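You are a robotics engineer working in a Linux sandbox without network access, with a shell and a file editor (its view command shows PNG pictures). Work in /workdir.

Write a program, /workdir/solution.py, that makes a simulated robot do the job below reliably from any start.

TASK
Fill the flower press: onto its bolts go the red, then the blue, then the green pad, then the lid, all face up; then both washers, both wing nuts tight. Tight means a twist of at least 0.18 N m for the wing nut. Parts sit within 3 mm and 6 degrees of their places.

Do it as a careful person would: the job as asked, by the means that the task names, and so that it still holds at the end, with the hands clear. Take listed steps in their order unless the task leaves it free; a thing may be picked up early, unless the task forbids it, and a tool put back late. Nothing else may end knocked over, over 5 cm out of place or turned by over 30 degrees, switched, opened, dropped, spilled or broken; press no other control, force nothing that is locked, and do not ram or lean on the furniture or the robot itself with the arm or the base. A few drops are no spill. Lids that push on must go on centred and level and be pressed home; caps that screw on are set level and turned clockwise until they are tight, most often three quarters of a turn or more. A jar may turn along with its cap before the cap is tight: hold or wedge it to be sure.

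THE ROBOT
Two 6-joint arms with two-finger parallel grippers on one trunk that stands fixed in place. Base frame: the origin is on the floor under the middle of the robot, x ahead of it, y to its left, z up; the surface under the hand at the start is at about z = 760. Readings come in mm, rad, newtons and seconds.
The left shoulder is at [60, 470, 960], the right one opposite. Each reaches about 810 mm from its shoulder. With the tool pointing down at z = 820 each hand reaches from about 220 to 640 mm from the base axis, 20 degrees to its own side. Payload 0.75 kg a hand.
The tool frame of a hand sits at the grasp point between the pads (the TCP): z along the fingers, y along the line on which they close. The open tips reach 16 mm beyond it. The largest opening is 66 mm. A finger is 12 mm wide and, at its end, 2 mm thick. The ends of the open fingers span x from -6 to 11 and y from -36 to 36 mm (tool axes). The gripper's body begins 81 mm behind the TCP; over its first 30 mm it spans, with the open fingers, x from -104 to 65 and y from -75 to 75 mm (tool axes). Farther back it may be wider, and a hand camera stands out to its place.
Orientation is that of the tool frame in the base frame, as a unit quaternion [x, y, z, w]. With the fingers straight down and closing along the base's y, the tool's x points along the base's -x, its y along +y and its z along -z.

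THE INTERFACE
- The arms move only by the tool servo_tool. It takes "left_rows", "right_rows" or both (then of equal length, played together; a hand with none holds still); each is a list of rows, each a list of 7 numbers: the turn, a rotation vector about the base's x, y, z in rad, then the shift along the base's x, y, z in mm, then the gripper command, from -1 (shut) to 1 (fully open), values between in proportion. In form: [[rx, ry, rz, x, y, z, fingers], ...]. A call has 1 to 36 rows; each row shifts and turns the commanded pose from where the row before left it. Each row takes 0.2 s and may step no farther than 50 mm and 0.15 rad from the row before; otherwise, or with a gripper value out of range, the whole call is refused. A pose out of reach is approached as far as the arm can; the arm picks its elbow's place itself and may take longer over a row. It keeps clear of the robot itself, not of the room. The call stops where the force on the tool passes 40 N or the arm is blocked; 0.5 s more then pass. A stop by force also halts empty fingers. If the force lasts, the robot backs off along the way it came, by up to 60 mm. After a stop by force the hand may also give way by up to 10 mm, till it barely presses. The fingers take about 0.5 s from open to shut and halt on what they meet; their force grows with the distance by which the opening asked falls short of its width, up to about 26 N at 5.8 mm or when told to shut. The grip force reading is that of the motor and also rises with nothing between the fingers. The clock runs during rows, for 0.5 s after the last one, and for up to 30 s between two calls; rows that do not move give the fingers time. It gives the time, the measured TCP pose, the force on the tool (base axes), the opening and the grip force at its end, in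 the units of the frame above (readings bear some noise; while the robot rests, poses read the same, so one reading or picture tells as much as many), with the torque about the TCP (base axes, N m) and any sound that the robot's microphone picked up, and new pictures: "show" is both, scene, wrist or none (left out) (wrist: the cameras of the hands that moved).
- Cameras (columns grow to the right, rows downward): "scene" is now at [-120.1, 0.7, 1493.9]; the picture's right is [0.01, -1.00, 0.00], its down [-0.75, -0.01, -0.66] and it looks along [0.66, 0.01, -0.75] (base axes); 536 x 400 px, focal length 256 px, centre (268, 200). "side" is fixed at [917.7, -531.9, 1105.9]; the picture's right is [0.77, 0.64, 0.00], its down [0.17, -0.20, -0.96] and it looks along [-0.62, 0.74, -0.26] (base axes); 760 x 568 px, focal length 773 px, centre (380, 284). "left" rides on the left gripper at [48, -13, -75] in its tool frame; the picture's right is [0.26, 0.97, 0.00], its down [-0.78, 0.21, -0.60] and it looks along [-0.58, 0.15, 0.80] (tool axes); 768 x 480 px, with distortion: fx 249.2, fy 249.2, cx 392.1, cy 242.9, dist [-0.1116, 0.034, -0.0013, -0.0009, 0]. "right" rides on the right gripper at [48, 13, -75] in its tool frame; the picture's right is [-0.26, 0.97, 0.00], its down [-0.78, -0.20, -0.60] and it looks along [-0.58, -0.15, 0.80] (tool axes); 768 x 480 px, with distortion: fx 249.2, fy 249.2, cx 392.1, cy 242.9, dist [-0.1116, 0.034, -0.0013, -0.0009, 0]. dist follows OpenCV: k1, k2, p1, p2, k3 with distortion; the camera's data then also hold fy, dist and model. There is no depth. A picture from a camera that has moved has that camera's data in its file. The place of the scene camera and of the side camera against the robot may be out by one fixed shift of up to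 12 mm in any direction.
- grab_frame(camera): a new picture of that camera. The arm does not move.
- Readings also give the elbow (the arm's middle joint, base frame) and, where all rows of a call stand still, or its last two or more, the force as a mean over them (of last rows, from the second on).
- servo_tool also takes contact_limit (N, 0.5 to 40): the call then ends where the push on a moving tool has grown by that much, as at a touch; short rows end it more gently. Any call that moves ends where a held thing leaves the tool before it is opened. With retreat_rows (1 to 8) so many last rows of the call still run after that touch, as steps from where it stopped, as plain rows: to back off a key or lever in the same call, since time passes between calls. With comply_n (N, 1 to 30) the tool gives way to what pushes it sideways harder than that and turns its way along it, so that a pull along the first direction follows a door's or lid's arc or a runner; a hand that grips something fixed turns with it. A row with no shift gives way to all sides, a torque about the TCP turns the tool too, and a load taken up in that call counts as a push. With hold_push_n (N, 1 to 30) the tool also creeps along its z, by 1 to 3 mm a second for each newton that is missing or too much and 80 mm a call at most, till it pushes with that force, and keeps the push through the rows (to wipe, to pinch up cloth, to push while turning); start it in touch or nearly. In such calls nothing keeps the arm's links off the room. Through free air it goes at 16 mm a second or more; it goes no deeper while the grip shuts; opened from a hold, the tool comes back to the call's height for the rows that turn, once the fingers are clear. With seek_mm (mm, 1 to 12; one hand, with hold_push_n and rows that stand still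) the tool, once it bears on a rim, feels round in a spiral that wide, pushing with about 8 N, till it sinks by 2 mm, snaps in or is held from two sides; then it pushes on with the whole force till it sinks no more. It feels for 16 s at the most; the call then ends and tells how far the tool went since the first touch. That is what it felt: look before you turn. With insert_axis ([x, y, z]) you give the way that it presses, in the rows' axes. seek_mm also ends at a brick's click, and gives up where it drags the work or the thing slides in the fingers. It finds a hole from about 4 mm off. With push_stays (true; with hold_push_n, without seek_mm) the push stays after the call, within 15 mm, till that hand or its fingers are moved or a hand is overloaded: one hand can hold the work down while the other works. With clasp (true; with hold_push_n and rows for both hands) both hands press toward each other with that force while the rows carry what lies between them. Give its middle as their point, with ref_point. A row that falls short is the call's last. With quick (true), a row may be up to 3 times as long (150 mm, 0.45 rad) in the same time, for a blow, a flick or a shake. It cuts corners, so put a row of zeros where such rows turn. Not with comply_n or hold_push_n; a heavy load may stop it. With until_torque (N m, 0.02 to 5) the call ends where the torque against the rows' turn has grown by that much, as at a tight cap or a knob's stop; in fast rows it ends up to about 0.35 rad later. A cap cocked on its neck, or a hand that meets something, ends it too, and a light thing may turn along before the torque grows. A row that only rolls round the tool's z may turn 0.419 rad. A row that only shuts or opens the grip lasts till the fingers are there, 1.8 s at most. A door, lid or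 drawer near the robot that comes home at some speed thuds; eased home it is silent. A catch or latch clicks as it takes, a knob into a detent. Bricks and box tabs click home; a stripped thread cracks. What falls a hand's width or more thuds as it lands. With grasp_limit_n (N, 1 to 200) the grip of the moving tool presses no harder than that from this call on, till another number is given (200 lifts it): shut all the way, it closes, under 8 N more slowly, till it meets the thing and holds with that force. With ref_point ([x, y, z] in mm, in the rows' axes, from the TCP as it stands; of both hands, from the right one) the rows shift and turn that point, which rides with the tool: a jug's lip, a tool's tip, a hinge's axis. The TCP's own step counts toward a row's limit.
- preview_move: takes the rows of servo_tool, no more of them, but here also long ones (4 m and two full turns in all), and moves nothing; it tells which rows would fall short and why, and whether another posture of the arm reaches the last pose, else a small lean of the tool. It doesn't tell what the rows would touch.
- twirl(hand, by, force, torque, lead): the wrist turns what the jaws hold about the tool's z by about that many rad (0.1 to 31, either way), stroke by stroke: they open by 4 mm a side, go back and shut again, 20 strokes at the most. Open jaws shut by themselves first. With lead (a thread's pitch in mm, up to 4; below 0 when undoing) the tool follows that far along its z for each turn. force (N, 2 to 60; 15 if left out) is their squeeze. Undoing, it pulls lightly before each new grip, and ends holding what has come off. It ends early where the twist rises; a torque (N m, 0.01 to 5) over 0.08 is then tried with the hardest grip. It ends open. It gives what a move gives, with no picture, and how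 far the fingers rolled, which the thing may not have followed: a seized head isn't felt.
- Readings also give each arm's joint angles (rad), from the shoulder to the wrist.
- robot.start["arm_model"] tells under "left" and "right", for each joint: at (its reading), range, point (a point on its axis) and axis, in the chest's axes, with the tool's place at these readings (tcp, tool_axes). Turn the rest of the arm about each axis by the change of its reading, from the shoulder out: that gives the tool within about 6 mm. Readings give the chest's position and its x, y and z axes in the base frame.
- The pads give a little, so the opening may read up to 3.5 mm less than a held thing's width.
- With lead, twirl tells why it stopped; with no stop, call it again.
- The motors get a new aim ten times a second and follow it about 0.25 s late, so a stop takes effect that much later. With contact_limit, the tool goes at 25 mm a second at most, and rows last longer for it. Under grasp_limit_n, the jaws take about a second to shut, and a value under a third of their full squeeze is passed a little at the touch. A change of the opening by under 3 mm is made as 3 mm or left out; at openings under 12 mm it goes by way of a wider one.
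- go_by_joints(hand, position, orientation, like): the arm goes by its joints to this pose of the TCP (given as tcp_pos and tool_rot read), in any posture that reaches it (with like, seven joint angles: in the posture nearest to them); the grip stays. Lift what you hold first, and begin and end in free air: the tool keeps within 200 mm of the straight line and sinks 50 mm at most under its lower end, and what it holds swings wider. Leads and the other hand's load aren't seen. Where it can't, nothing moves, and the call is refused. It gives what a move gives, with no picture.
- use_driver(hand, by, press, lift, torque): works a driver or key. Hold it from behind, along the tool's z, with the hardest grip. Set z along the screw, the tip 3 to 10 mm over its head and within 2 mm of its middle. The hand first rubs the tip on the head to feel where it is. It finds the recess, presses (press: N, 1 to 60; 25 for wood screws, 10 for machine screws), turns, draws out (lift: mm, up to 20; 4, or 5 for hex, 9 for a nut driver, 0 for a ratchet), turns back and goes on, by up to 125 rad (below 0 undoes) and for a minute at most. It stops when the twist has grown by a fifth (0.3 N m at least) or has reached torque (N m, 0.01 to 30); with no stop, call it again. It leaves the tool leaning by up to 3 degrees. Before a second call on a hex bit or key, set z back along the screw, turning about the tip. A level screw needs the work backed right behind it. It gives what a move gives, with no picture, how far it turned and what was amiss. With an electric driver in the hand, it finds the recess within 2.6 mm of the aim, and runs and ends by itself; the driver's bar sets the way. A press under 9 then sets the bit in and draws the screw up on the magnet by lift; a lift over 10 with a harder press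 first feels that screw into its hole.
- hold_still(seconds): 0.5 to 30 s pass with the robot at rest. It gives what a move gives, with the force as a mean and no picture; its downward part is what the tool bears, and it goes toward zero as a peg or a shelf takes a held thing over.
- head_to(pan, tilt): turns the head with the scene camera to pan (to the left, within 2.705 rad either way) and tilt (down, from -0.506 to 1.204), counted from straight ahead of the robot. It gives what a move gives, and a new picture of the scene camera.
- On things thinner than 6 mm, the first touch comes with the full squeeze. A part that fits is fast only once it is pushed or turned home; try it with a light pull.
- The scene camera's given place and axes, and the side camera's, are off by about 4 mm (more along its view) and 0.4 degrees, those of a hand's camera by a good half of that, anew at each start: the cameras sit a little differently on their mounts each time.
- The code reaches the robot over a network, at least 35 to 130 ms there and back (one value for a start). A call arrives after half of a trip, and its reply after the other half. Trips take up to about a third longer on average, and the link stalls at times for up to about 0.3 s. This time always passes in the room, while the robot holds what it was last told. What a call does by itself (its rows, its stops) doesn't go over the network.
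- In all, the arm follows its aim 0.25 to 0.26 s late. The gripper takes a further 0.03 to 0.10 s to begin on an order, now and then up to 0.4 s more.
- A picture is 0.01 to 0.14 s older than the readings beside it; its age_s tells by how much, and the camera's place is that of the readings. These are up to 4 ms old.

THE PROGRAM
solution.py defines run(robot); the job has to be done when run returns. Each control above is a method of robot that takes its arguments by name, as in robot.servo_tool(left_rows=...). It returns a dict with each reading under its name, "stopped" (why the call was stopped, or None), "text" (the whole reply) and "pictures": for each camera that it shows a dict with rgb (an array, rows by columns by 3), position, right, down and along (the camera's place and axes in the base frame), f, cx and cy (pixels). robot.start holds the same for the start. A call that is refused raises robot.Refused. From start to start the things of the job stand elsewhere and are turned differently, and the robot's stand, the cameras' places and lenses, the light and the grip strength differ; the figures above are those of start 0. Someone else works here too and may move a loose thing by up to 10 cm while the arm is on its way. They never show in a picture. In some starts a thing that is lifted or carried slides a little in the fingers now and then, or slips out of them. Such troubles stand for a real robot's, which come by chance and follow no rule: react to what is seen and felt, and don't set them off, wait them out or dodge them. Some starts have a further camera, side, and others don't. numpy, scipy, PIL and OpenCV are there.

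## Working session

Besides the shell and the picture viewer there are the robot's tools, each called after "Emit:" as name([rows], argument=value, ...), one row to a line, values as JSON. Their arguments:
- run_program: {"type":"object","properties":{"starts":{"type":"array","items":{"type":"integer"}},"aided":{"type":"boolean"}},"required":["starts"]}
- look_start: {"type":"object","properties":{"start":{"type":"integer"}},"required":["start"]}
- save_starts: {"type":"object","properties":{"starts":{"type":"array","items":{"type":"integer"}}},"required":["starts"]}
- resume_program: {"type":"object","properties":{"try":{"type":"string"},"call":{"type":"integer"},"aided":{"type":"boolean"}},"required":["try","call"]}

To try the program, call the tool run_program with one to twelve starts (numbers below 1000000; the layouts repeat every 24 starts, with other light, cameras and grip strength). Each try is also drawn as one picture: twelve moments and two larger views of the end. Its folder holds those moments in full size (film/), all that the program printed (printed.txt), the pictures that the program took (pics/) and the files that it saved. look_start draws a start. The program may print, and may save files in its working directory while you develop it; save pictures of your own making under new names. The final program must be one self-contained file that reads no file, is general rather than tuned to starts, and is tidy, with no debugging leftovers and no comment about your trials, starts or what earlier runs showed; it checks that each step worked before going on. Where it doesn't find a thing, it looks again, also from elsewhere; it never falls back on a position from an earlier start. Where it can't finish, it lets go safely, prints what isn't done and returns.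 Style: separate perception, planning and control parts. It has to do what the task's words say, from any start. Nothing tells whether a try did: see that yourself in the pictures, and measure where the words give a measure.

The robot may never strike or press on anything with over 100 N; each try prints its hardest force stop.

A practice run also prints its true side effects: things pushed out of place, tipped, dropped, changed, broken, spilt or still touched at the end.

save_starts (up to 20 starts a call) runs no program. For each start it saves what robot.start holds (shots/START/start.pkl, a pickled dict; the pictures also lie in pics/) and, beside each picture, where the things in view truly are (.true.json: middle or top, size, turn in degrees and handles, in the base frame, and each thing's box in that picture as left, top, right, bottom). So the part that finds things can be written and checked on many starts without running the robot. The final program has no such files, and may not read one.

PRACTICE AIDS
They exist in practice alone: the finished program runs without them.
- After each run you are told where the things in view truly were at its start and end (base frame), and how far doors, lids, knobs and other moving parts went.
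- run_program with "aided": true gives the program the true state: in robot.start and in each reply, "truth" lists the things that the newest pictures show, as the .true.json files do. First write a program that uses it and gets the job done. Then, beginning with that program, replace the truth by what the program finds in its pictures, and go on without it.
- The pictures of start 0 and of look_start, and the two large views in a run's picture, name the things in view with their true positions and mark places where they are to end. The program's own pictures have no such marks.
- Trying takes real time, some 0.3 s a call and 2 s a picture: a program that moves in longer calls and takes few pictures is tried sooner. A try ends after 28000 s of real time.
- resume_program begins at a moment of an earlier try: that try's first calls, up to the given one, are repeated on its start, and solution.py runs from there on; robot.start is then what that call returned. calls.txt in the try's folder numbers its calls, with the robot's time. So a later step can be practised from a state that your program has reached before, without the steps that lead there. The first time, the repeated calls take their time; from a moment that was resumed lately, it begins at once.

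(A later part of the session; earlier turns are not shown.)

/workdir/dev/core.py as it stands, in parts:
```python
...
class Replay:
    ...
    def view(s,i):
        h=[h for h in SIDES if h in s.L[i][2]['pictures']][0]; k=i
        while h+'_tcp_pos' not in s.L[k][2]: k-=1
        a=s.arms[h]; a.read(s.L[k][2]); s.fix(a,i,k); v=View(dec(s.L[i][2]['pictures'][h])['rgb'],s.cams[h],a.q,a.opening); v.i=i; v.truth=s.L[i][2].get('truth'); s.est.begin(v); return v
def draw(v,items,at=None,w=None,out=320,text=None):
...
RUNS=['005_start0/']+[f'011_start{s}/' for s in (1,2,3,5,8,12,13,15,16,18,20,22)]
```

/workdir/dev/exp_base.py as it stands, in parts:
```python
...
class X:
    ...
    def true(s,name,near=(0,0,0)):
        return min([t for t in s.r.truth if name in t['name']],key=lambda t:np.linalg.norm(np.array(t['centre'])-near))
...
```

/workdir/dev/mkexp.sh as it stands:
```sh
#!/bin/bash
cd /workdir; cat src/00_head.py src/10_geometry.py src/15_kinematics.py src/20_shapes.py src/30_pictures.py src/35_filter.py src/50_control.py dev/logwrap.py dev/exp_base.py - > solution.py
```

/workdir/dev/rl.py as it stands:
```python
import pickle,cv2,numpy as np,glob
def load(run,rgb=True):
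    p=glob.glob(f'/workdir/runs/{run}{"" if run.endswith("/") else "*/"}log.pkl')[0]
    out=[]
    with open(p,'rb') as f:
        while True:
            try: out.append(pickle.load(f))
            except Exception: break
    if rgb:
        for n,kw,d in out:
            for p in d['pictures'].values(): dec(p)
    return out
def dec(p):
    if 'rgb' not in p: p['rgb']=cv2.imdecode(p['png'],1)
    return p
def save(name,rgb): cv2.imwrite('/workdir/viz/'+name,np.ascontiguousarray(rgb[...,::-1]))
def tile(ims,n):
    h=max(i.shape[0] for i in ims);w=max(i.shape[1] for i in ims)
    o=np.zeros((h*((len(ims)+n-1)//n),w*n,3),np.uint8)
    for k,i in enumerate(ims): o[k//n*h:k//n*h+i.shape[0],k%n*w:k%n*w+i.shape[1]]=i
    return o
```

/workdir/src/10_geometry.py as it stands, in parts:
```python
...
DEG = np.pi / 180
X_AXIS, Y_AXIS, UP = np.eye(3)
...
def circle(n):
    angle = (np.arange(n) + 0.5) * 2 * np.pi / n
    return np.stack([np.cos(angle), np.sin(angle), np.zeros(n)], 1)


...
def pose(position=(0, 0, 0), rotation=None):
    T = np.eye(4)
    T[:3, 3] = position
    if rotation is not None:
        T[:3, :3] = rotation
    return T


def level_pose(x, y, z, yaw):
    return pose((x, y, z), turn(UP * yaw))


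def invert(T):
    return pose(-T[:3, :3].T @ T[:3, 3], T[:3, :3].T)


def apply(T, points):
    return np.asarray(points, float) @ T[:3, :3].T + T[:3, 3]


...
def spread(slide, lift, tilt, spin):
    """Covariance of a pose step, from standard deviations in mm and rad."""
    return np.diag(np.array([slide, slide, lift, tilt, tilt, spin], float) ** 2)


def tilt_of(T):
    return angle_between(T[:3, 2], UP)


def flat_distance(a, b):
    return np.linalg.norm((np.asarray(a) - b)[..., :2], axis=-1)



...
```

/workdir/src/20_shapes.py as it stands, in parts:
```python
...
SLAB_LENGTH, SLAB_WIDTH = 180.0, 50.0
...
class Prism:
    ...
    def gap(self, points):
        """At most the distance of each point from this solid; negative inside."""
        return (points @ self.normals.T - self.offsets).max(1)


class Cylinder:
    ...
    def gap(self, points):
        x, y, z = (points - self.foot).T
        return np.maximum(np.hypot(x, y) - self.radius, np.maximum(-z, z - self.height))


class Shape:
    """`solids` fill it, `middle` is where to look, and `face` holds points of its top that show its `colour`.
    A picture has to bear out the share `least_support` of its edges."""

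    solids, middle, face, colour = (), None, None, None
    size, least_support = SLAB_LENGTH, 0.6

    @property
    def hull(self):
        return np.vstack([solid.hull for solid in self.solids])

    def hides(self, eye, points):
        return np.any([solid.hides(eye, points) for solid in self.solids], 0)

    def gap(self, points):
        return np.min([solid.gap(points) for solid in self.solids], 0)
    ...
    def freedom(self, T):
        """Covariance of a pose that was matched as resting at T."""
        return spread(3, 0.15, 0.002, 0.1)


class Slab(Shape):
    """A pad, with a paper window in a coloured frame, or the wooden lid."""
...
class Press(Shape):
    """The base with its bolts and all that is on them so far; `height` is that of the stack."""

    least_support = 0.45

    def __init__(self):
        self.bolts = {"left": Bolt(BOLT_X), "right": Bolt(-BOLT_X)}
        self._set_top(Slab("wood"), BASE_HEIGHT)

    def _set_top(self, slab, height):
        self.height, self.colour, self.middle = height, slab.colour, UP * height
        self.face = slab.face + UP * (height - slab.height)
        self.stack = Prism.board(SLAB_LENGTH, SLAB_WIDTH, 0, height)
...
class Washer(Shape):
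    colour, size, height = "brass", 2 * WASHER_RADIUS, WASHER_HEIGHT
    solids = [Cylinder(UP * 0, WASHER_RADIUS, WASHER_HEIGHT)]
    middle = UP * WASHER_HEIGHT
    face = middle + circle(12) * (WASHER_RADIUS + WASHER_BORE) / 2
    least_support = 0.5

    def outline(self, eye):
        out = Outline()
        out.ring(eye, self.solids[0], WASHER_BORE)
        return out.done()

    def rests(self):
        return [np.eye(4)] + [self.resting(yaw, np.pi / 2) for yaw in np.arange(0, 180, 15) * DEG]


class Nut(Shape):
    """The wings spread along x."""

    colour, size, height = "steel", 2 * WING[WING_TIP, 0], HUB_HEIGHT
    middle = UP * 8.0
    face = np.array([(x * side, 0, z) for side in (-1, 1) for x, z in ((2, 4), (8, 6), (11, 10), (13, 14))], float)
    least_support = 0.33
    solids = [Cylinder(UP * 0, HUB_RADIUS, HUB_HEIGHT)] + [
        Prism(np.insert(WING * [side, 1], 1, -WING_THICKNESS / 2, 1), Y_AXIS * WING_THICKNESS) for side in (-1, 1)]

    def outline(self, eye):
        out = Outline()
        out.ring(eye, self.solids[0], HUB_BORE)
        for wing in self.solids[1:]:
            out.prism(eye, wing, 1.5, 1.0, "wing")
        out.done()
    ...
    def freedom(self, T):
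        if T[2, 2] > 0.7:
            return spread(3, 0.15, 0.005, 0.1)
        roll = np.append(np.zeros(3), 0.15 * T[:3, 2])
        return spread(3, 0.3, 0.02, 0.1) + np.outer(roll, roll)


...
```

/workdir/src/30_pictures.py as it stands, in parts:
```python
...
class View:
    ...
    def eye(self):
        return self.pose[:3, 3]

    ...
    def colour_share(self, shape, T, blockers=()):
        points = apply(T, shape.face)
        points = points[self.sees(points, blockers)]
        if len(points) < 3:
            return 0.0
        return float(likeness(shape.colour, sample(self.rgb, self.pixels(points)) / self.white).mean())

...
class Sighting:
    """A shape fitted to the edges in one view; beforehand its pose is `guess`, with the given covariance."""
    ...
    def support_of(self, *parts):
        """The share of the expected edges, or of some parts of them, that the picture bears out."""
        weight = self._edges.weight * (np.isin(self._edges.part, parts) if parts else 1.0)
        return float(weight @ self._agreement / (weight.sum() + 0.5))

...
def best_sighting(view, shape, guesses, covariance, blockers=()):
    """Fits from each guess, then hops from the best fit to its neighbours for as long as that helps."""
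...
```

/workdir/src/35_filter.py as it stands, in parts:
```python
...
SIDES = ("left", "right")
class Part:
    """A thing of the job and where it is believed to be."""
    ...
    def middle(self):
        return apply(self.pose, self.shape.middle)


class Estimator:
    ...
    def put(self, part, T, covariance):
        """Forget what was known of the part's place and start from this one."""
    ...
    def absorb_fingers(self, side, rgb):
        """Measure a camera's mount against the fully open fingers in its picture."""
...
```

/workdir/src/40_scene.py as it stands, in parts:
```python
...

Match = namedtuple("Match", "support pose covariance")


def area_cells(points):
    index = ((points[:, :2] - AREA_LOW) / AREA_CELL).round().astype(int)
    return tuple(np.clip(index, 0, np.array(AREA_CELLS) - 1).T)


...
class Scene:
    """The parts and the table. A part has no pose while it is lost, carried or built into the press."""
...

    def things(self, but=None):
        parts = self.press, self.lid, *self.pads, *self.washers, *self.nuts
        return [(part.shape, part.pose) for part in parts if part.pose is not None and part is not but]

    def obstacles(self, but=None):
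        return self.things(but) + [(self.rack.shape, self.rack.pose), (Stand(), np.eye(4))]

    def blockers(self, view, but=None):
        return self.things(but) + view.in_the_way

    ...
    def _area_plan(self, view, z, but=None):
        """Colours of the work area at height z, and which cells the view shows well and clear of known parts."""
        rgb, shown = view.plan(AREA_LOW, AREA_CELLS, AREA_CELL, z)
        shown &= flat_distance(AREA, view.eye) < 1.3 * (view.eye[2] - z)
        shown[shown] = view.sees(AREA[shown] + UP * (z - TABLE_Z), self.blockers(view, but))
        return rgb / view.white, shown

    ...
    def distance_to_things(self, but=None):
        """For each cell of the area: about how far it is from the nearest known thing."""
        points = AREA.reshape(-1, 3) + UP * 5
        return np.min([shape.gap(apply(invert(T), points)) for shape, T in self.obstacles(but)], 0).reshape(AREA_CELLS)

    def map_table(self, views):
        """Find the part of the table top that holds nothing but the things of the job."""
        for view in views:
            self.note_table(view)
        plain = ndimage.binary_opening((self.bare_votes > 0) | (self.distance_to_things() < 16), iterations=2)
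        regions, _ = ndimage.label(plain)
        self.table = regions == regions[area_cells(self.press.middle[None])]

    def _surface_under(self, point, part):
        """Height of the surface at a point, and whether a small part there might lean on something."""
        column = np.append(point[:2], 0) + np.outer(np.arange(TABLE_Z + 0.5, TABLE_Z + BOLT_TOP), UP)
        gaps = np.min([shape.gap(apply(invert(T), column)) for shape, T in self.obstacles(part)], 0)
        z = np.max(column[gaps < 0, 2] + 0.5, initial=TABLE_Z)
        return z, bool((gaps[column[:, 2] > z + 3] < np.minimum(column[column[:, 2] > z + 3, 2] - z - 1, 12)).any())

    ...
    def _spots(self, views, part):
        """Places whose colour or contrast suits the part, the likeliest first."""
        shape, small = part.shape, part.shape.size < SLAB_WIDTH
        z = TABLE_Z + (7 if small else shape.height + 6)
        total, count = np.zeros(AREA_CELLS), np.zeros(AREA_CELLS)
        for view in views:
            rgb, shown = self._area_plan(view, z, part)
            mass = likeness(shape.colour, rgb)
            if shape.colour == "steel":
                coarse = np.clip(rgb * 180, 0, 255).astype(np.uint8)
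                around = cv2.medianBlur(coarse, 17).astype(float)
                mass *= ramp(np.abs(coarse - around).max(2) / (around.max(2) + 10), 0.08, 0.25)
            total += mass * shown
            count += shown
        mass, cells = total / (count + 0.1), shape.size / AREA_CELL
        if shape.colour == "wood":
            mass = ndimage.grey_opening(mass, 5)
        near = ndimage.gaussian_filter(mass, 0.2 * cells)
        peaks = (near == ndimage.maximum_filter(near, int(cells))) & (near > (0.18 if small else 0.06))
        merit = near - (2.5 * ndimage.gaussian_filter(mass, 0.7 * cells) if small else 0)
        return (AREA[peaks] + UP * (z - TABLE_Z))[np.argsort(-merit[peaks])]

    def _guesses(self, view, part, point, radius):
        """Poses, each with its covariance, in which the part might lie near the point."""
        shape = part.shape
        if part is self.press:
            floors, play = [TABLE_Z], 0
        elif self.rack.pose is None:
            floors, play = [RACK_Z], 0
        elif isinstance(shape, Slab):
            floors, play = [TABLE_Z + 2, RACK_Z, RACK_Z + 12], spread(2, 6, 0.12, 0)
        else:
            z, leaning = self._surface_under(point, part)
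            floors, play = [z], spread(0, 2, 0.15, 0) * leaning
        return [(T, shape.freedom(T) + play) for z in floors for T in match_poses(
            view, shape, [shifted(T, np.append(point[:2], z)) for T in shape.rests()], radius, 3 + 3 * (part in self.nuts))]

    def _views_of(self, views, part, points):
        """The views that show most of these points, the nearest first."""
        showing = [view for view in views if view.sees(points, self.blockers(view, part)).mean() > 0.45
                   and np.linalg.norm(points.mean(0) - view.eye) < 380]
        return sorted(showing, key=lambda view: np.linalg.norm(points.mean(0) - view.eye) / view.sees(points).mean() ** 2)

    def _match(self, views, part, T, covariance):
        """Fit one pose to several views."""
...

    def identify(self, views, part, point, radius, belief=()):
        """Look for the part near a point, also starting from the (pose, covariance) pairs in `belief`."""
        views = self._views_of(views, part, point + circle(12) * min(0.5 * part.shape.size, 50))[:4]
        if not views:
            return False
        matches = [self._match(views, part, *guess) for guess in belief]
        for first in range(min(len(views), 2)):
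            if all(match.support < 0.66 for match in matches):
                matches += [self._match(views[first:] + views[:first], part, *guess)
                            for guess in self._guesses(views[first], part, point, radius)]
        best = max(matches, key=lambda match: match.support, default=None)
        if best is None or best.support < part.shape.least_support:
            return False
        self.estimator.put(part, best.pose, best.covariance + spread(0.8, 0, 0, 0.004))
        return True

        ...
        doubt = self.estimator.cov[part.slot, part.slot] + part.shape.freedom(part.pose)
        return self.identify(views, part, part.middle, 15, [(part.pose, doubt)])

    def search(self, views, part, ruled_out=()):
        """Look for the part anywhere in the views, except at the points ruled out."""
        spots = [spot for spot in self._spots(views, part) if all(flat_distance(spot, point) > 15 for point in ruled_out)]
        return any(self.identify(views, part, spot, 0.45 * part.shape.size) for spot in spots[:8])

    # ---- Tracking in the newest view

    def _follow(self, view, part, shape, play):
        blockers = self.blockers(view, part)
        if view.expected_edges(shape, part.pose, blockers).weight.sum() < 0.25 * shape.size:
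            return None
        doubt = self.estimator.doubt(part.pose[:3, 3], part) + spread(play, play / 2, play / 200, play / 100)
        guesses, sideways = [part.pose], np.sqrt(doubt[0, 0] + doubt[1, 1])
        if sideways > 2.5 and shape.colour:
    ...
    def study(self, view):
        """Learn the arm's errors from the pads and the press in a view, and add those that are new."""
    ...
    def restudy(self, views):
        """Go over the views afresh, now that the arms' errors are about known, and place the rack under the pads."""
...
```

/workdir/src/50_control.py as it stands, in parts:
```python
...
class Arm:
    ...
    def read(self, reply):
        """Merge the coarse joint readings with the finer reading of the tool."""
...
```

View /workdir/start0/pics/000_side.png

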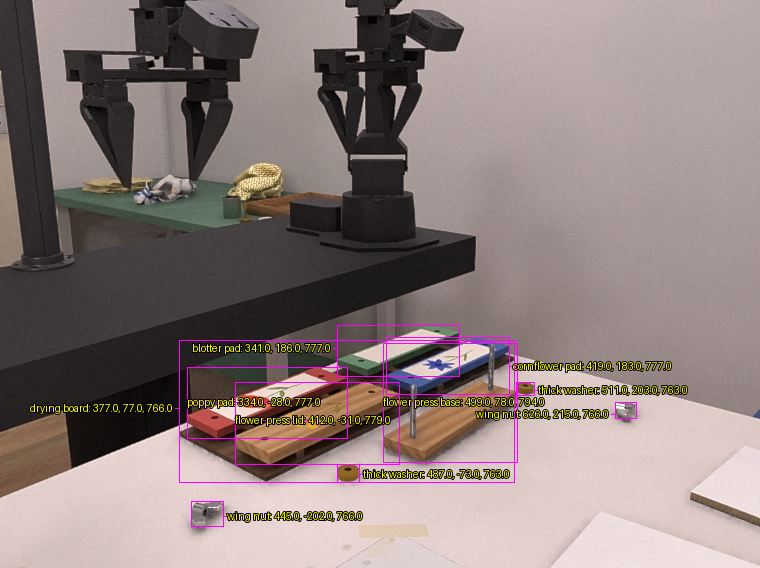

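```bash
cd /workdir; for r in 009 013 015 022; do echo "#### $r"; sed -n '/^def run/,$p' runs/${r}_start0/solution.py | cut -c1-260; done; sed -n '/^def roll/,/^def run/p' runs/022_start0/solution.py | tail -n +4 | cut -c1-260
```

```text
#### 009
def run(robot):
    x=X(robot); L=x.L
    x.jmove(x.R,pose((300,-300,1000),hand(30)))
    B=level_pose(498.62,78.16,760,-87.88*DEG); z=773
    for name,P,h,offs in (('poppy',level_pose(334.15,-28.17,773,-91.85*DEG),9,[(0,1.2)]),('cornfl',level_pose(419.12,183.21,773,-91.88*DEG),9,[(0,2.0),(0,0)]),('blotter',level_pose(341.1,185.76,773,-91.87*DEG),9,[(0,3),(2,0),(0,0)]),('lid',level_pose(412.16,-3
        R=hand(0,12); G=pose(np.array([0,0,2.5])-16*R[:,2],R)
        x.jmove(L,shifted(P@G,UP*90)); x.line(L,shifted(P@G,UP*15)); x.snap('left',name)
        x.line(L,P@G,40); L.set_fingers(0,8); print(name,L.opening,x.tr(name))
        x.line(L,shifted(P@G,UP*75),settle=False); x.snap('left',name)
        x.line(L,B@pose((0,40,80))@G);x.snap('left',name)
        for o in offs:
            x.line(L,B@pose((*o,74))@G,60); x.snap('left',name,'base')
            for zz in (70,66,62,58):
                T=B@pose((*o,zz))@G
                L.glide([L.correction(T,(0,0,10),(.4,.4,.8,.012,.012,.005))],20,learn=False); print(o,zz,L.miss(T)*[1,1,1,1e3,1e3,1e3],x.tr(name),x.tr('base'))
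            x.snap('left',name,'base')
            if x.true(name)['tilt']<2 and x.true(name)['foot_top_z'][0]<823: break
            x.line(L,B@pose((*o,80))@G,60)
        x.line(L,B@pose((0,0,z-760+1))@G,30,settle=False,learn=False); print(x.tr(name))
        L.set_fingers(66); x.line(L,B@pose((0,0,100))@G,settle=False); x.snap('left',name,'base'); z+=h
        t=x.true('base')
        if np.linalg.norm(np.array(t['centre'][:2])-B[:2,3])>0.9: B=level_pose(*t['centre'][:2],760,t['yaw']*DEG)
    x.snap('side')
#### 013
def run(robot):
    x=X(robot,('left',)); L=x.L
    B=level_pose(498.62,78.16,760,-87.88*DEG); bolt=apply(B,(-74,0,68.6))
    R=hand(-90)
    W=tipat((511.2,203.16,761.2),R)
    L.set_fingers(36); x.jmove(L,shifted(W,UP*90)); x.snap('left','washer','base'); x.line(L,shifted(W,UP*15)); x.snap('left')
    x.line(L,W,40); L.set_fingers(0,8); print('washer',L.opening,x.tr('washer',bolt))
    x.line(L,shifted(W,UP*85),settle=False); x.snap('left')
    T=probe(x,L,bolt,R,'washer',[(0,0.01),(0,1),(0,-1),(1,0),(-1,0),(0,0)],1.2,zs=(1.5,-1,-3,-4))
    x.line(L,shifted(T,UP*-12),30,settle=False,learn=False); L.set_fingers(50); x.line(L,shifted(T,UP*30),settle=False); x.snap('left','washer')
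    # upright the nut
    c=np.array([626,215,766.5])+3.4*turn(UP*12*DEG)@X_AXIS
    R=hand(12,20); G=pose(c-R@[3,0,12.5],R)
    x.jmove(L,shifted(G,UP*85)); x.line(L,G@pose((0,0,-20))); x.snap('left','nut'); x.line(L,G,40); L.set_fingers(0,8); print('nut',L.opening,x.tr('nut',c)); x.snap('left')
    x.line(L,shifted(G,UP*40),settle=False); x.snap('left','nut')
    c=np.array([560,230,767.8]); R=hand(90,10); G=pose(c-R@[3,0,12.5],R)
    x.jmove(L,shifted(G,UP*40)); x.line(L,shifted(G,UP*5)); x.snap('left','nut')
    x.line(L,G,20,settle=False,learn=False); L.set_fingers(55,8);  x.line(L,shifted(G,UP*50),settle=False); x.snap('left','nut')
    t=x.true('nut',c); print(t); az=t['yaw']-90
    if t['tilt']>45:
        c=np.array([*t['centre'][:2],766.5])+3.4*turn(UP*az*DEG)@X_AXIS
        R=hand(az+180,15); G=pose(c-R@[3,0,11],R)
        x.jmove(L,shifted(G,UP*50)); x.line(L,G@pose((0,0,-25))); x.snap('left','nut'); x.line(L,G,40); L.set_fingers(0,8); print('nut',L.opening,x.tr('nut',c)); x.snap('left')
        x.line(L,shifted(G,UP*60),settle=False); x.snap('left','nut')
        R=hand(az+180,48,180); c[2]=760+15; G=pose(c-R@[3,0,11],R)
        x.jmove(L,shifted(G,UP*60)); x.snap('left','nut'); x.line(L,shifted(G,UP*6)); x.line(L,G,20,settle=False,learn=False); x.snap('side','nut'); L.set_fingers(55,8);  x.line(L,shifted(G,UP*50),settle=False); x.snap('left','nut')
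    x.jmove(L,tipat(c+UP*40,hand(-30))); x.snap('left','nut')
#### 015
def run(robot):
    x=X(robot,()); L=x.L; L.fingers=0; L.aim=L.command_for(L.q)
    L.set_fingers(46); x.snap('left','nut','base')
    x.line(L,shifted(L.tool,UP*30),settle=False,learn=False); L.reset_aim(); x.snap('left')
    R=L.tool[:3,:3]; yaw=yaw_of(L.tool)/DEG+180
    z=826+3
    x.jmove(L,tipat((496.4,153.8,z+30),hand(yaw+180),0)); x.snap('left')
    for k in range(15):
        x.line(L,tipat((496.4,153.8,z),hand(yaw+180),0),40,settle=k==0) if k%4==0 else None
        L.set_fingers(17,3)
        out=[]
        for j in range(4):
            roll(L,np.pi/4,0.2 if k<10 else 0.1); out+=[(L.q[5]-L.aim[5])*1e3,L.torque[2]*100]
            if out[-2]>40: break
        x.r.grab_frame(camera='side')
        print(k,L.tool[:3,3],np.array(out),L.opening,x.tr('nut',(500,150,830)),x.tr('base'))
        if out[-2]>40 or abs(x.true('base')['yaw']+88)>3: break
        L.set_fingers(46,3); x.snap('left') if k%3==0 else None; roll(L,-np.pi,0.4); z-=0.5
    print(x.true('nut',(500,150,830)))
#### 022
def run(robot):
    x=X(robot); L=x.L; L.fingers=46; A=x.R
    z=825.5+2.5; c=(497.2,154.1); a0=22
    x.jmove(L,tipat((470,220,z+60),hand(a0),0))
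    B=level_pose(499.6,80.3,760,-88*DEG)
    R=hand(92,35); G=pose(apply(B,(50,0,7))-R@[3,0,13],R)
    x.jmove(A,shifted(G,UP*130)); x.snap('right','base'); x.line(A,shifted(G,UP*62)); x.snap('right'); x.line(A,G,40); A.set_fingers(0,6); print('held',A.opening,A.q)
    A.send([A.command_for(A.kin.solve(shifted(A.tool,-UP*d))) for d in (3,6,9)]); x.snap('side','base'); print(A.force)
    x.jmove(L,tipat((*c,z+30),hand(a0),2)); x.snap('left')
    for k in range(16):
        x.line(L,tipat((*c,z),hand(a0),2),40,settle=False); L.settle(tipat((*c,z),hand(a0),2),(2,0,14),(1,1,1.2,.02,.02,.05),3); x.r.grab_frame(camera='left')
        L.set_fingers(0,5); p0=L.tool[:3,3]; m=1 if k<10 else 6; out=[]
        for j in range(m):
            L.follow(arc(L,c,z-.5,z-1,a0-180*j/m,a0-180*(j+1)/m,24//m),learn=False,rest=False)
            x.r.grab_frame(camera='scene'); out+=[(round(L.torque[2]*100),x.tr('nut',(500,150,830))[1],L.opening)]
        print(k,p0,L.tool[:3,3],L.force,out,x.tr('nut',(500,150,830))[0],x.tr('base'))
        if L.torque[2]>0.8 or abs(x.true('base')['yaw']+88)>8: break
        L.set_fingers(46,3); z-=.5*(k<11); L.follow(arc(L,c,z,z,a0-180,a0,22),learn=False)
    x.snap('side','base','nut'); x.snap('right')
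def arc(L,c,z0,z1,a0,a1,n):
    return [L.kin.solve(tipat((*c,z0+(z1-z0)*f),hand(a0+(a1-a0)*f),2)) for f in np.linspace(0,1,n+1)[1:]]
def run(robot):
```

```bash
cd /workdir; python3 - <<'E'
import json,glob,collections
for s in range(24):
    seen={}
    for f in glob.glob(f'shots/{s}/pics/*.true.json'):
        for x in json.load(open(f))['things']:
            if 'pad' in x['name'] and 'size' in x: seen[x['name'][:3]]=(tuple(int(v) for v in x['centre']),int(x['yaw']),x['tilt'])
    print(s,' '.join(f"{k}{v}".replace(' ','') for k,v in sorted(seen.items())))
E
head -c 1200 runs/022_start0/calls.txt; tail -5 runs/022_start0/calls.txt | cut -c1-200; df -h /workdir | tail -1; du -sh runs
```

```text
0 blo((341,186,777),-92,0) cor((419,183,777),-92,0) pop((334,-28,777),-92,0)
1 blo((305,207,777),-93,0) cor((383,202,777),-93,0) pop((293,-7,777),-93,0)
2 blo((338,169,777),-90,0) cor((416,169,777),-90,0) pop((338,-45,777),-90,0)
3 blo((290,221,777),-91,0) cor((368,219,777),-91,0) pop((285,7,777),-91,0)
4 blo((280,203,777),-88,0) cor((358,205,777),-88,0) pop((286,-11,777),-88,0)
5 blo((334,177,777),-91,0) cor((412,175,777),-91,0) pop((329,-37,777),-91,0)
6 blo((280,163,777),-89,0) cor((358,164,777),-89,0) pop((283,-51,777),-89,0)
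7 blo((338,169,777),-90,0) cor((416,169,777),-90,0) pop((338,-45,777),-90,0)
8 blo((339,161,777),-91,0) cor((417,160,777),-91,0) pop((335,-53,777),-91,0)
9 blo((285,215,777),-91,0) cor((363,214,777),-91,0) pop((281,1,777),-91,0)
10 blo((332,180,777),-88,0) cor((410,183,777),-88,0) pop((341,-34,777),-88,0)
11 blo((338,219,777),-90,0) cor((416,219,777),-90,0) pop((338,5,777),-90,0)
12 blo((280,210,777),-89,0) cor((358,212,777),-89,0) pop((284,-4,777),-89,0)
13 blo((340,179,777),-92,0) cor((418,176,777),-92,0) pop((332,-35,777),-92,0)
14 blo((283,220,777),-90,0) cor((361,220,777),-90,0) pop((281,6,777),-90,0)
15 blo((338,169,777),-90,0) cor((416,169,777),-90,0) pop((338,-45,777),-90,0)
16 blo((285,200,777),-91,0) cor((363,198,777),-91,0) pop((280,-14,777),-91,0)
17 blo((338,169,777),-90,0) cor((416,169,777),-90,0) pop((338,-45,777),-90,0)
18 blo((279,149,777),-89,0) cor((357,150,777),-89,0) pop((282,-65,777),-89,0)
19 blo((288,189,777),-90,0) cor((366,189,777),-90,0) pop((289,-25,777),-90,0)
20 blo((286,183,777),-92,0) cor((364,181,777),-92,0) pop((280,-31,777),-92,0)
21 blo((281,220,777),-91,0) cor((359,219,777),-91,0) pop((278,6,777),-91,0)
22 blo((288,219,777),-90,0) cor((366,219,777),-90,0) pop((288,5,777),-90,0)
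23 blo((294,148,777),-91,0) cor((372,148,777),-91,0) pop((292,-66,777),-91,0)
1 0.9 s go_by_joints
2 1.8 s go_by_joints
3 5.2 s servo_tool
4 10.1 s servo_tool
5 12.5 s servo_tool
6 12.7 s grab_frame
7 14.3 s servo_tool
8 17.0 s servo_tool
9 19.4 s servo_tool
10 19.5 s grab_frame
11 23.9 s servo_tool
12 25.6 s servo_tool
13 27.0 s servo_tool
14 28.4 s servo_tool
15 29.9 s servo_tool
16 31.3 s servo_tool
17 32.8 s servo_tool
18 32.9 s grab_frame
19 36.6 s servo_tool
20 38.1 s servo_tool
21 39.5 s servo_tool
22 41.3 s servo_tool
23 42.8 s servo_tool
24 44.2 s servo_tool
25 45.6 s servo_tool
26 45.8 s grab_frame
27 47.5 s servo_tool
28 49.1 s servo_tool
29 50.8 s servo_tool
30 53.3 s servo_tool
31 53.4 s grab_frame
32 54.9 s servo_tool
33 56.4 s servo_tool
34 57.8 s servo_tool
35 59.3 s servo_tool
36 60.7 s servo_tool
37 62.4 s servo_tool
38 63.8 s servo_tool
39 68.0 s servo_tool
40 70.1 s servo_tool
41 72.9 s servo_tool
42 73.1 s grab_frame
43 76.8 s servo_tool
44 79.2 s servo_tool
45 80.7 s servo_tool
46 82.1 s servo_tool
47 82.3 s grab_frame
48 84.4 s servo_tool
49 85.8 s servo_tool
50 87.2 s servo_tool
51 88.7 s servo_tool
52 90.1 s servo_tool
53 91.6 s servo_tool
54 93.1 s servo_tool
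55 95.8 s servo_tool
56 98.2 s servo_tool
57 98.3 s grab_frame
58 103.3 s 572 935.1 s grab_frame
573 937.0 s servo_tool
574 940.1 s servo_tool
575 940.2 s grab_frame
576 940.4 s grab_frame
/dev/vda        252G  2.5G   79G   3% /
881M	runs
```

```bash
cd /workdir; export OMP_NUM_THREADS=1 OPENBLAS_NUM_THREADS=1; mkdir -p /tmp/sv; cat > /tmp/mk_sv.py <<'E'
exec(open('/workdir/dev/core.py').read())
for run in RUNS[1:][int(sys.argv[1])::2]:
    R=Replay(run); sc=Scene(R.est.kinematics,R.cams); R.est=sc.estimator
    views=[]
    for h in SIDES:
        sc.estimator.absorb_fingers(h,R.L[0][2]['pictures'][h]['rgb'])
        for i in [i for i in R.idx if h in R.L[i][2]['pictures']][:11]: v=R.view(i); sc.study(v); views.append(v)
    sc.restudy(views)
    extra=[R.view(i) for h in SIDES for i in [i for i in R.idx if h in R.L[i][2]['pictures']][11:]]
    pickle.dump((sc,views,extra),open(f'/tmp/sv/{run[9:-1]}.pkl','wb'))
E
(python3 /tmp/mk_sv.py 0 & python3 /tmp/mk_sv.py 1; wait); ls -la /tmp/sv
cat > /tmp/t10.py <<'E'
exec(open('/workdir/dev/core.py').read())
sc,views,extra=pickle.load(open('/tmp/sv/1.pkl','rb'))
sc.search(views,sc.lid); print(sc.lid.pose[:3,3])
for p in sc.washers:
    sp=sc._spots(views,p)[:4]; print(sp,[sc._surface_under(s,p) for s in sp])
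    sc.search(views,p); print(p.pose[:3,3] if p.pose is not None else None)
E
python3 /tmp/t10.py
```

```text
total 531572
drwxr-xr-x 2 agent agent     4096 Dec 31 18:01 .
drwxrwxrwt 7 root  root      4096 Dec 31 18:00 ..
-rw-r--r-- 1 agent agent 47821839 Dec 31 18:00 1.pkl
-rw-r--r-- 1 agent agent 44865548 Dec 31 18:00 12.pkl
-rw-r--r-- 1 agent agent 46342013 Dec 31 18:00 13.pkl
-rw-r--r-- 1 agent agent 46342374 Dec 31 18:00 15.pkl
-rw-r--r-- 1 agent agent 46343749 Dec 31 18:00 16.pkl
-rw-r--r-- 1 agent agent 46343249 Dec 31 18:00 18.pkl
-rw-r--r-- 1 agent agent 44864957 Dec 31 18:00 2.pkl
-rw-r--r-- 1 agent agent 44867077 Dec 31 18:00 20.pkl
-rw-r--r-- 1 agent agent 44865914 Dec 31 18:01 22.pkl
-rw-r--r-- 1 agent agent 41909715 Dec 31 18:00 3.pkl
-rw-r--r-- 1 agent agent 46341199 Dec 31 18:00 5.pkl
-rw-r--r-- 1 agent agent 43388892 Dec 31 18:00 8.pkl
[456.02  97.68 761.83]
[[ 736. -423.  767.]
 [ 475.  249.  767.]
 [ 448.  -60.  767.]
 [ 652. -420.  767.]] [(np.float64(760.0), False), (np.float64(760.0), False), (np.float64(760.0), False), (np.float64(760.0), False)]
[475.69 248.46 759.99]
[[ 736. -423.  767.]
 [ 475.  249.  767.]
 [ 448.  -60.  767.]
 [ 652. -420.  767.]] [(np.float64(760.0), False), (np.float64(767.0), False), (np.float64(760.0), False), (np.float64(760.0), False)]
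[472.02 246.38 766.8 ]
```

```bash
cd /workdir; export OMP_NUM_THREADS=1 OPENBLAS_NUM_THREADS=1; python3 - <<'E'
import re
p='src/40_scene.py'; s=open(p).read()
a=s.index('    def identify('); b=s.index('    # ---- Tracking in the newest view')
s=s[:a]+'''    def _is_another(self, part, point):
        """Does a known part of the same colour lie at this point?"""
        return any(other.shape.colour == part.shape.colour and flat_distance(other.middle, point) < min(0.6 * part.shape.size, 35)
                   for other in self.known(part))

    def _best_match(self, views, part, point, radius, belief=()):
        """Look for the part near a point, also starting from the (pose, covariance) pairs in `belief`."""
        views = self._views_of(views, part, point + circle(12) * min(0.5 * part.shape.size, 50))[:4]
        matches = [self._match(views, part, *guess) for guess in belief if views]
        for first in range(min(len(views), 2)):
            if all(match.support < part.shape.sure_support for match in matches):
                matches += [self._match(views[first:] + views[:first], part, *guess)
                            for guess in self._guesses(views[first], part, point, radius)]
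        return max((match for match in matches if not self._is_another(part, apply(match.pose, part.shape.middle))),
                   key=lambda match: match.support, default=NO_MATCH)

    def _accept(self, part, match):
        good = match.support > (2 * part.shape.least_support + part.shape.sure_support) / 3
        if good:
            self.estimator.put(part, match.pose, match.covariance + spread(0.8, 0, 0, 0.004))
        return good

    def confirm(self, views, part, radius=15):
        """Is the part about where it is believed to be?"""
        doubt = self.estimator.cov[part.slot, part.slot] + part.shape.freedom(part.pose)
        return self._accept(part, self._best_match(views, part, part.middle, radius, [(part.pose, doubt)]))

    def search(self, views, part, ruled_out=()):
        """Look for the part anywhere in the views, except at the points ruled out."""
        spots = [spot for spot in self._spots(views, part)
                 if not self._is_another(part, spot) and all(flat_distance(spot, point) > 15 for point in ruled_out)]
        best = NO_MATCH
        for spot in spots[:14]:
            best = max(best, self._best_match(views, part, spot, 0.45 * part.shape.size), key=lambda match: match.support)
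            if best.support > part.shape.sure_support:
                break
        return self._accept(part, best)

'''+s[b:]
s=s.replace('''Match = namedtuple("Match", "support pose covariance")
''','''Match = namedtuple("Match", "support pose covariance")
NO_MATCH = Match(0.0, None, None)
''')
s=s.replace('''    def things(self, but=None):
        parts = self.press, self.lid, *self.pads, *self.washers, *self.nuts
        return [(part.shape, part.pose) for part in parts if part.pose is not None and part is not but]
''','''    def known(self, but=None):
        parts = self.press, self.lid, *self.pads, *self.washers, *self.nuts
        return [part for part in parts if part.pose is not None and part is not but]

    def things(self, but=None):
        return [(part.shape, part.pose) for part in self.known(but)]
''')
s=s.replace('''        gaps = np.min([shape.gap(apply(invert(T), column)) for shape, T in self.obstacles(part)], 0)
''','''        gaps = np.min([shape.gap(apply(invert(T), column)) for shape, T in self.obstacles() if not shape.small], 0)
''').replace('def _surface_under(self, point, part):','def _surface_under(self, point):').replace('self._surface_under(point, part)','self._surface_under(point)')
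s=s.replace('shape, small = part.shape, part.shape.size < SLAB_WIDTH','shape, small = part.shape, part.shape.small')
open(p,'w').write(s)
p='src/20_shapes.py'; s=open(p).read()
s=s.replace('''    A picture has to bear out the share `least_support` of its edges."""''','''    A picture has to bear out the share `least_support` of its edges; `sure_support` leaves no doubt."""''')
s=s.replace('''    size, least_support = SLAB_LENGTH, 0.6

''','''    size, least_support, sure_support = SLAB_LENGTH, 0.6, 0.78

    @property
    def small(self):
        return self.size < SLAB_WIDTH

''')
s=s.replace('''    least_support = 0.45
''','''    least_support, sure_support = 0.45, 0.6
''').replace('''    least_support = 0.5
''','''    least_support, sure_support = 0.5, 0.7
''').replace('''    least_support = 0.33
''','''    least_support, sure_support = 0.33, 0.52
''')
open(p,'w').write(s)
E
cat > /tmp/t9.py <<'E'
exec(open('/workdir/dev/core.py').read())
TN={'poppy pad':'red pad','cornflower pad':'blue pad','blotter pad':'green pad','flower press lid':'lid','flower press base':'press','thick washer':'washer','wing nut':'wing nut'}
np.set_printoptions(precision=1)
LOG=[]; _m=Scene._best_match
def m(s,*a): r=_m(s,*a); LOG.append(round(r.support,2)); return r
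Scene._best_match=m
for run in RUNS[1:][int(sys.argv[1])::2]:
    sc,views,extra=pickle.load(open(f'/tmp/sv/{run[9:-1]}.pkl','rb')); t2=time.time(); logs=[]
    for p in (sc.lid,*sc.washers,*sc.nuts): LOG.clear(); sc.search(views,p); logs.append(list(LOG))
    t3=time.time()
    LOG.clear(); p=Part('x',Slab('wood')); sc.search(views,p); logs.append(list(LOG))
    sc.map_table(views)
    tr=[t for v in views for t in v.truth if t['name'] in TN]; msg=''
    A=np.array([p.middle[:2] for p in (*sc.pads,sc.press)])@[1,1j]; B=np.array([[t for t in tr if TN[t['name']]==p.name][0]['centre'][:2] for p in (*sc.pads,sc.press)])@[1,1j]
    r=np.vdot(A-A.mean(),B-B.mean()); r/=abs(r); o=B.mean()-r*A.mean(); G=level_pose(o.real,o.imag,0,np.angle(r))
    for p in (sc.press,sc.lid,*sc.washers,*sc.nuts):
        if p.pose is None: msg+=p.name+' MISSING '; continue
        t=min([t for t in tr if TN[t['name']]==p.name],key=lambda t:flat_distance(t['centre'],p.middle))
        e=apply(G@p.pose,UP*t['size'][2]/2)-t['centre']; msg+='%s%s t%.0f/%d '%(p.name[0:2],e,tilt_of(p.pose)/DEG,t['tilt'])
    print(run[9:],'%.0f'%(t3-t2),' '.join(msg.split()),'\n    ',str(logs).replace(' ','').replace('0.','.'),flush=True)
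    cv2.imwrite(f'/tmp/bare{run[9:-1]}.png',(sc.table*128+(sc.distance_to_things()>3)*127).astype(np.uint8)[::-1,::-1])
    sc.estimator.view=None; pickle.dump(sc,open(f'/tmp/sv/scene{run[9:-1]}.pkl','wb'))
E
(python3 /tmp/t9.py 0 > /tmp/o0 2>&1 & python3 /tmp/t9.py 1 > /tmp/o1 2>&1; wait); cat /tmp/o0 /tmp/o1
```

```text
1/ 24 pr[ 0.1 -0.2 0.4] t0/0 li[ 0.2 -0.5 -0.3] t7/7 wa[ 0.1 -0.2 0.5] t0/0 wa[-0.1 -0.8 0.5] t0/0 wi[ 0.5 -0.2 0.7] t90/90 wi[ 0.2 -0.2 0.4] t90/90 
     [[.52,.74,.0,.52],[.0,.73],[.0,.81],[.52],[.54],[.52,.0,.0,.52]]
3/ 65 pr[ 0.2 -0.1 0.2] t0/0 li[ 0.7 -1.2 -2. ] t4/4 wa[-0.5 -0.4 0.5] t0/0 washer MISSING wi[ 0. -0.9 0.1] t90/90 wing nut MISSING 
     [[.39,.83],[.0,.0,.7,.0,.0,.0,.0,.0,.0],[.0,.0,.0,.0,.0,.0,.0,.0],[.58],[.3,.3,.26,.32,.33,.34,.29,.28,.3,.25,.26,.39,.34,.23],[.39,.62,.54,.0]]
8/ 26 pr[ 0.3 -0.1 0.3] t0/0 li[ 0.4 -1.2 -0.1] t4/4 wa[ 0.8 -0. 0.5] t0/0 wa[-0.3 0.6 0.5] t0/0 wi[ 0.6 -0.2 0. ] t0/0 wi[ 0.7 -0.1 0.7] t89/90 
     [[.51,.0,.79],[.84],[.84],[.61],[.54],[.51,.0,.0,.0,.53]]
13/ 63 pr[0.7 0.2 0.2] t0/0 lid MISSING wa[-0.2 -0.4 0.5] t0/0 wa[ 0.4 -0.6 0.5] t0/0 wi[0.3 0.5 0.4] t90/90 wi[-0.6 -0.3 0.5] t90/90 
     [[.0,.6,.0,.52],[.0,.0,.86],[.0,.0,.75],[.53],[.32,.47,.32,.28,.29,.33,.2,.36,.27,.27,.17,.0,.26,.27],[.0,.6,.0,.52]]
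16/ 35 pr[ 0.3 -0.5 0.1] t0/0 li[-0.1 0.1 -1.9] t7/7 wa[0.3 0.5 0.5] t0/0 wa[-0.6 -0.9 0.4] t0/0 wi[0.1 0.3 0.5] t90/90 wi[ 0.2 -0.2 0.3] t90/90 
     [[.51,.78,.0],[.0,.81],[.0,.0,.0,.69,.0,.0,.0,.0],[.58],[.28,.25,.33,.0,.54],[.51,.0,.0]]
20/ 79 pr[ 0. -0.1 0.2] t0/0 li[ 0.6 -0.5 -1.4] t6/6 wa[-0. -0.3 0.5] t0/0 wa[ 0.3 -1.3 0.4] t0/0 wi[-0.7 0.7 0.7] t89/90 wi[ 0.2 -0.6 0.3] t89/90 
     [[.52,.64,.76,.0,.6],[.0,.84],[.0,.0,.73],[.54],[.28,.23,.3,.28,.29,.31,.29,.26,.52,.3,.26,.25,.27,.33],[.52,.64,.0,.0,.6]]
2/ 65 pr[ 0.2 -0. 0.3] t0/0 li[ 0.1 -1.4 -0.3] t1/0 wa[0.3 0.4 0.5] t0/0 wa[-0.7 -0.8 0.5] t0/0 wi[ 0.3 -0.3 0.4] t90/90 wi[ 0.3 -0.7 0.4] t90/90 
     [[.35,.0,.0,.86],[.85],[.0,.73],[.59],[.5,.32,.25,.0,.0,.0,.3,.24,.38,.3,.28,.42,.0,.29],[.35,.0,.0,.36]]
5/ 27 pr[ 0.3 -0.2 0.2] t0/0 li[ 0.2 -0.1 -0.3] t0/0 wa[0.2 0.8 0.5] t0/0 wa[-0.1 -0.2 0.5] t0/0 wi[ 0.1 -0.4 -0. ] t0/0 wi[0.2 0. 0.3] t91/90 
     [[.37,.0,.0,.8],[.84],[.74],[.63],[.58],[.37,.0,.0,.0]]
12/ 68 pr[ 0.1 -0.3 0.4] t0/0 lid MISSING wa[ 0.2 -0.3 0.5] t0/0 wa[ 0.8 -0.7 0.5] t0/0 wi[ 0.5 -0.3 0.6] t90/90 wi[-0.3 -1.1 0.7] t89/90 
     [[.55,.63,.0,.0],[.85],[.0,.61,.0,.0,.0,.0,.0,.0],[.59],[.5,.27,.31,.0,.25,.29,.25,.0,.29,.29,.0,.0,.32,.0],[.55,.63,.0,.0]]
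15/ 56 pr[0.7 0.1 0.3] t0/0 lid MISSING wa[-0.2 0.4 0.5] t0/0 washer MISSING wi[ 0.1 -0. 0.5] t90/90 wing nut MISSING 
     [[.0,.51,.0,.46],[.84],[.0,.0,.33,.0],[.55],[.37,.3,.34,.32,.35,.0,.22,.0,.0,.37,.31,.0,.0,.35],[.0,.51,.0,.46]]
18/ 59 pr[ 0.5 -0. 0.5] t0/0 lid MISSING wa[-0.1 0.2 0.5] t0/0 wa[0.8 0.4 0.5] t0/0 wi[1.4 0.3 0.7] t90/90 wing nut MISSING 
     [[.0,.63,.52],[.84],[.72],[.52],[.31,.0,.0,.24,.28,.0,.26,.24,.21,.24,.28,.27,.3,.36],[.0,.63,.52]]
22/ 19 pr[0.2 0. 0.1] t0/0 li[ 0.3 -0.1 0.5] t0/0 wa[-0.6 0.3 0.5] t0/0 wa[0.1 0.1 0.5] t0/0 wi[ 0. -0.5 0.5] t90/90 wi[-0.8 0.2 0.3] t91/90 
     [[.54,.68,.85],[.0,.82],[.0,.74],[.56],[.53],[.54,.68,.57,.0]]
```

```bash
cd /workdir; export OMP_NUM_THREADS=1 OPENBLAS_NUM_THREADS=1; cat > /tmp/t10.py <<'E'
exec(open('/workdir/dev/core.py').read())
TN={'poppy pad':'red pad','cornflower pad':'blue pad','blotter pad':'green pad','flower press lid':'lid','flower press base':'press','thick washer':'washer','wing nut':'wing nut'}
def toest(sc,views):
    tr=[t for v in views for t in v.truth if t['name'] in TN]
    A=np.array([p.middle[:2] for p in (*sc.pads,sc.press)])@[1,1j]; B=np.array([[t for t in tr if TN[t['name']]==p.name][0]['centre'][:2] for p in (*sc.pads,sc.press)])@[1,1j]
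    r=np.vdot(A-A.mean(),B-B.mean()); r/=abs(r); o=B.mean()-r*A.mean(); return invert(level_pose(o.real,o.imag,0,np.angle(r))),tr
ims=[]
for n in (13,18,12,15):
    sc,views,extra=pickle.load(open(f'/tmp/sv/{n}.pkl','rb')); G,tr=toest(sc,views); p=sc.lid
    t=[t for t in tr if 'lid' in t['name']][0]; c=apply(G,t['centre'])
    print(n,c,sc._spots(views,p)[:,:2].tolist())
    m=sc._best_match(views,p,c,20); print(m.support,m.pose[:3,3] if m.support else '')
    for v in sc._views_of(views,p,c+circle(12)*50)[:4]:
        s=best_sighting(v,p.shape,[m.pose],VIEW_PLAY*4,sc.blockers(v,p))
        ims.append(draw(v,[],c,230,240,'%.2f %.2f h%.2f'%(s.support,v.colour_share(p.shape,s.pose),s.support_of('hole'))))
save('a.png',tile(ims,4))
E
python3 /tmp/t10.py
```

```text
13 [412.06 -38.55 779.  ] [[301.0, 357.0], [190.0, -111.0], [490.0, 45.0], [190.0, 102.0], [244.0, -480.0]]
0.8170437338194732 [411.58 -38.77 772.61]
18 [362.56 -68.77 779.  ] [[268.0, 357.0], [190.0, 237.0], [451.0, 60.0], [190.0, -162.0]]
0.7808861659129339 [362.41 -68.8  772.82]
12 [458.04 -33.36 774.  ] [[190.0, 315.0], [190.0, 156.0], [442.0, 99.0], [190.0, -120.0], [229.0, -480.0]]
0.8126252198200563 [458.58 -34.86 768.11]
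15 [ 499.51 -210.01  766.  ] [[307.0, 339.0], [190.0, -114.0], [535.0, 48.0], [190.0, -480.0], [457.0, -213.0]]
0.49312737190260203 [ 482.11 -209.66  789.23]
```

View /workdir/viz/a.png

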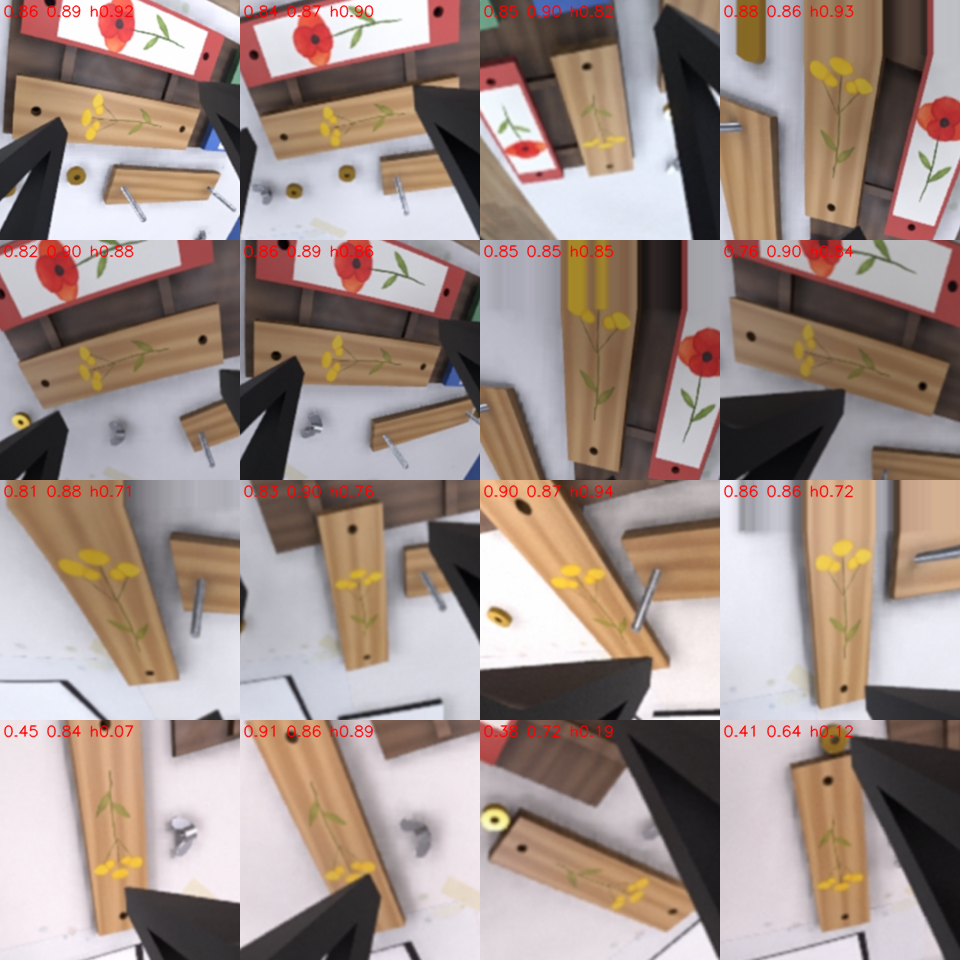

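```bash
cd /workdir; export OMP_NUM_THREADS=1 OPENBLAS_NUM_THREADS=1; sed -n '2,6p' /tmp/t10.py >> dev/core.py; cat > /tmp/t10.py <<'E'
exec(open('/workdir/dev/core.py').read())
sc,views,extra=pickle.load(open(f'/tmp/sv/15.pkl','rb'))
print({tuple(t['centre']) for v in views for t in v.truth if 'lid' in t['name']})
for h in SIDES: k=sc.estimator.kinematics[h]; print(h,k.offsets*1e3,k.stand)
for v in views:
    print(v.side,v.eye.round(),[(round(s.support,2),int(s.amount)) for p in (*sc.pads,sc.press) for s in [Sighting(v,p.shape,p.pose,p.pose,VIEW_PLAY,sc.blockers(v,p))]])
E
python3 /tmp/t10.py
```

```text
{(487.0, -199.0, 766.0)}
left [ -7.43   3.47  -5.35  14.02 -21.57 -32.2 ] [  5.53 -11.12  -0.19]
right [  5.75 -16.64 -13.35 -36.34  54.17  98.56] [-5.84 12.13  6.27]
left [305. 179. 994.] [(0.86, 116), (0.88, 165), (0.86, 192), (0.64, 54)]
left [304. -11. 990.] [(0.86, 193), (0.85, 103), (0.87, 189), (0.65, 162)]
left [421.  46. 987.] [(0.0, 0), (0.92, 221), (0.0, 0), (0.69, 138)]
left [446. 211. 994.] [(0.0, 0), (0.94, 120), (0.0, 0), (0.78, 156)]
left [563. 237. 988.] [(0.0, 0), (0.0, 0), (0.0, 0), (0.0, 0)]
left [522.  87. 959.] [(0.0, 0), (0.0, 0), (0.0, 0), (0.67, 55)]
left [440. 180. 960.] [(0.84, 157), (0.94, 164), (0.9, 177), (0.79, 113)]
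left [405. 138. 962.] [(0.0, 0), (0.93, 188), (0.85, 127), (0.65, 102)]
left [444. 245. 949.] [(0.86, 172), (0.93, 227), (0.91, 77), (0.71, 107)]
left [345.  89. 942.] [(0.0, 0), (0.92, 226), (0.94, 120), (0.55, 61)]
left [415.  83. 949.] [(0.0, 0), (0.0, 0), (0.0, 0), (0.71, 196)]
right [ 286. -218. 1011.] [(0.64, 165), (0.0, 0), (0.0, 0), (0.0, 0)]
right [ 289.  -17. 1018.] [(0.16, 189), (0.17, 159), (0.1, 144), (0.31, 69)]
right [ 417.  -77. 1016.] [(0.21, 18), (0.23, 16), (0.0, 0), (0.24, 152)]
right [ 426. -247. 1016.] [(0.0, 0), (0.0, 0), (0.0, 0), (0.28, 102)]
right [ 531. -273. 1012.] [(0.0, 0), (0.0, 0), (0.0, 0), (0.0, 0)]
right [ 504. -138. 1002.] [(0.0, 0), (0.0, 0), (0.0, 0), (0.29, 19)]
right [340. -64. 987.] [(0.17, 160), (0.09, 16), (0.13, 174), (0.18, 207)]
right [317. -14. 981.] [(0.24, 183), (0.0, 0), (0.0, 0), (0.3, 53)]
right [ 343. -120.  975.] [(0.13, 224), (0.11, 32), (0.1, 81), (0.18, 160)]
right [255.  39. 966.] [(0.15, 213), (0.18, 80), (0.12, 9), (0.13, 56)]
right [393.  22. 973.] [(0.0, 0), (0.0, 0), (0.0, 0), (0.21, 184)]
```

```bash
cd /workdir; export OMP_NUM_THREADS=1 OPENBLAS_NUM_THREADS=1; cat > /tmp/t10.py <<'E'
exec(open('/workdir/dev/core.py').read())
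ims=[]
for n in (18,3,20,16):
    sc,views,extra=pickle.load(open(f'/tmp/sv/{n}.pkl','rb'))
    st=[]
    for v in views:
        rgb,sh=sc._area_plan(v,767.); rgb[~sh]=np.nan; st.append(rgb)
    im=cv2.resize((np.nan_to_num(np.nanmedian(st,0))*220).clip(0,255).astype(np.uint8),None,fx=2,fy=2)
    for i,s in enumerate(sc._spots(views,sc.nuts[0])[:16]):
        r,c=area_cells(s[None]); cv2.circle(im,(int(c[0]*2),int(r[0]*2)),14,(255,0,0)); cv2.putText(im,str(i),(int(c[0]*2+12),int(r[0]*2)),0,.45,(0,0,255))
    ims.append(im)
save('a.png',tile(ims,2))
E
python3 /tmp/t10.py 2>/dev/null
```

```text
(no output)
```

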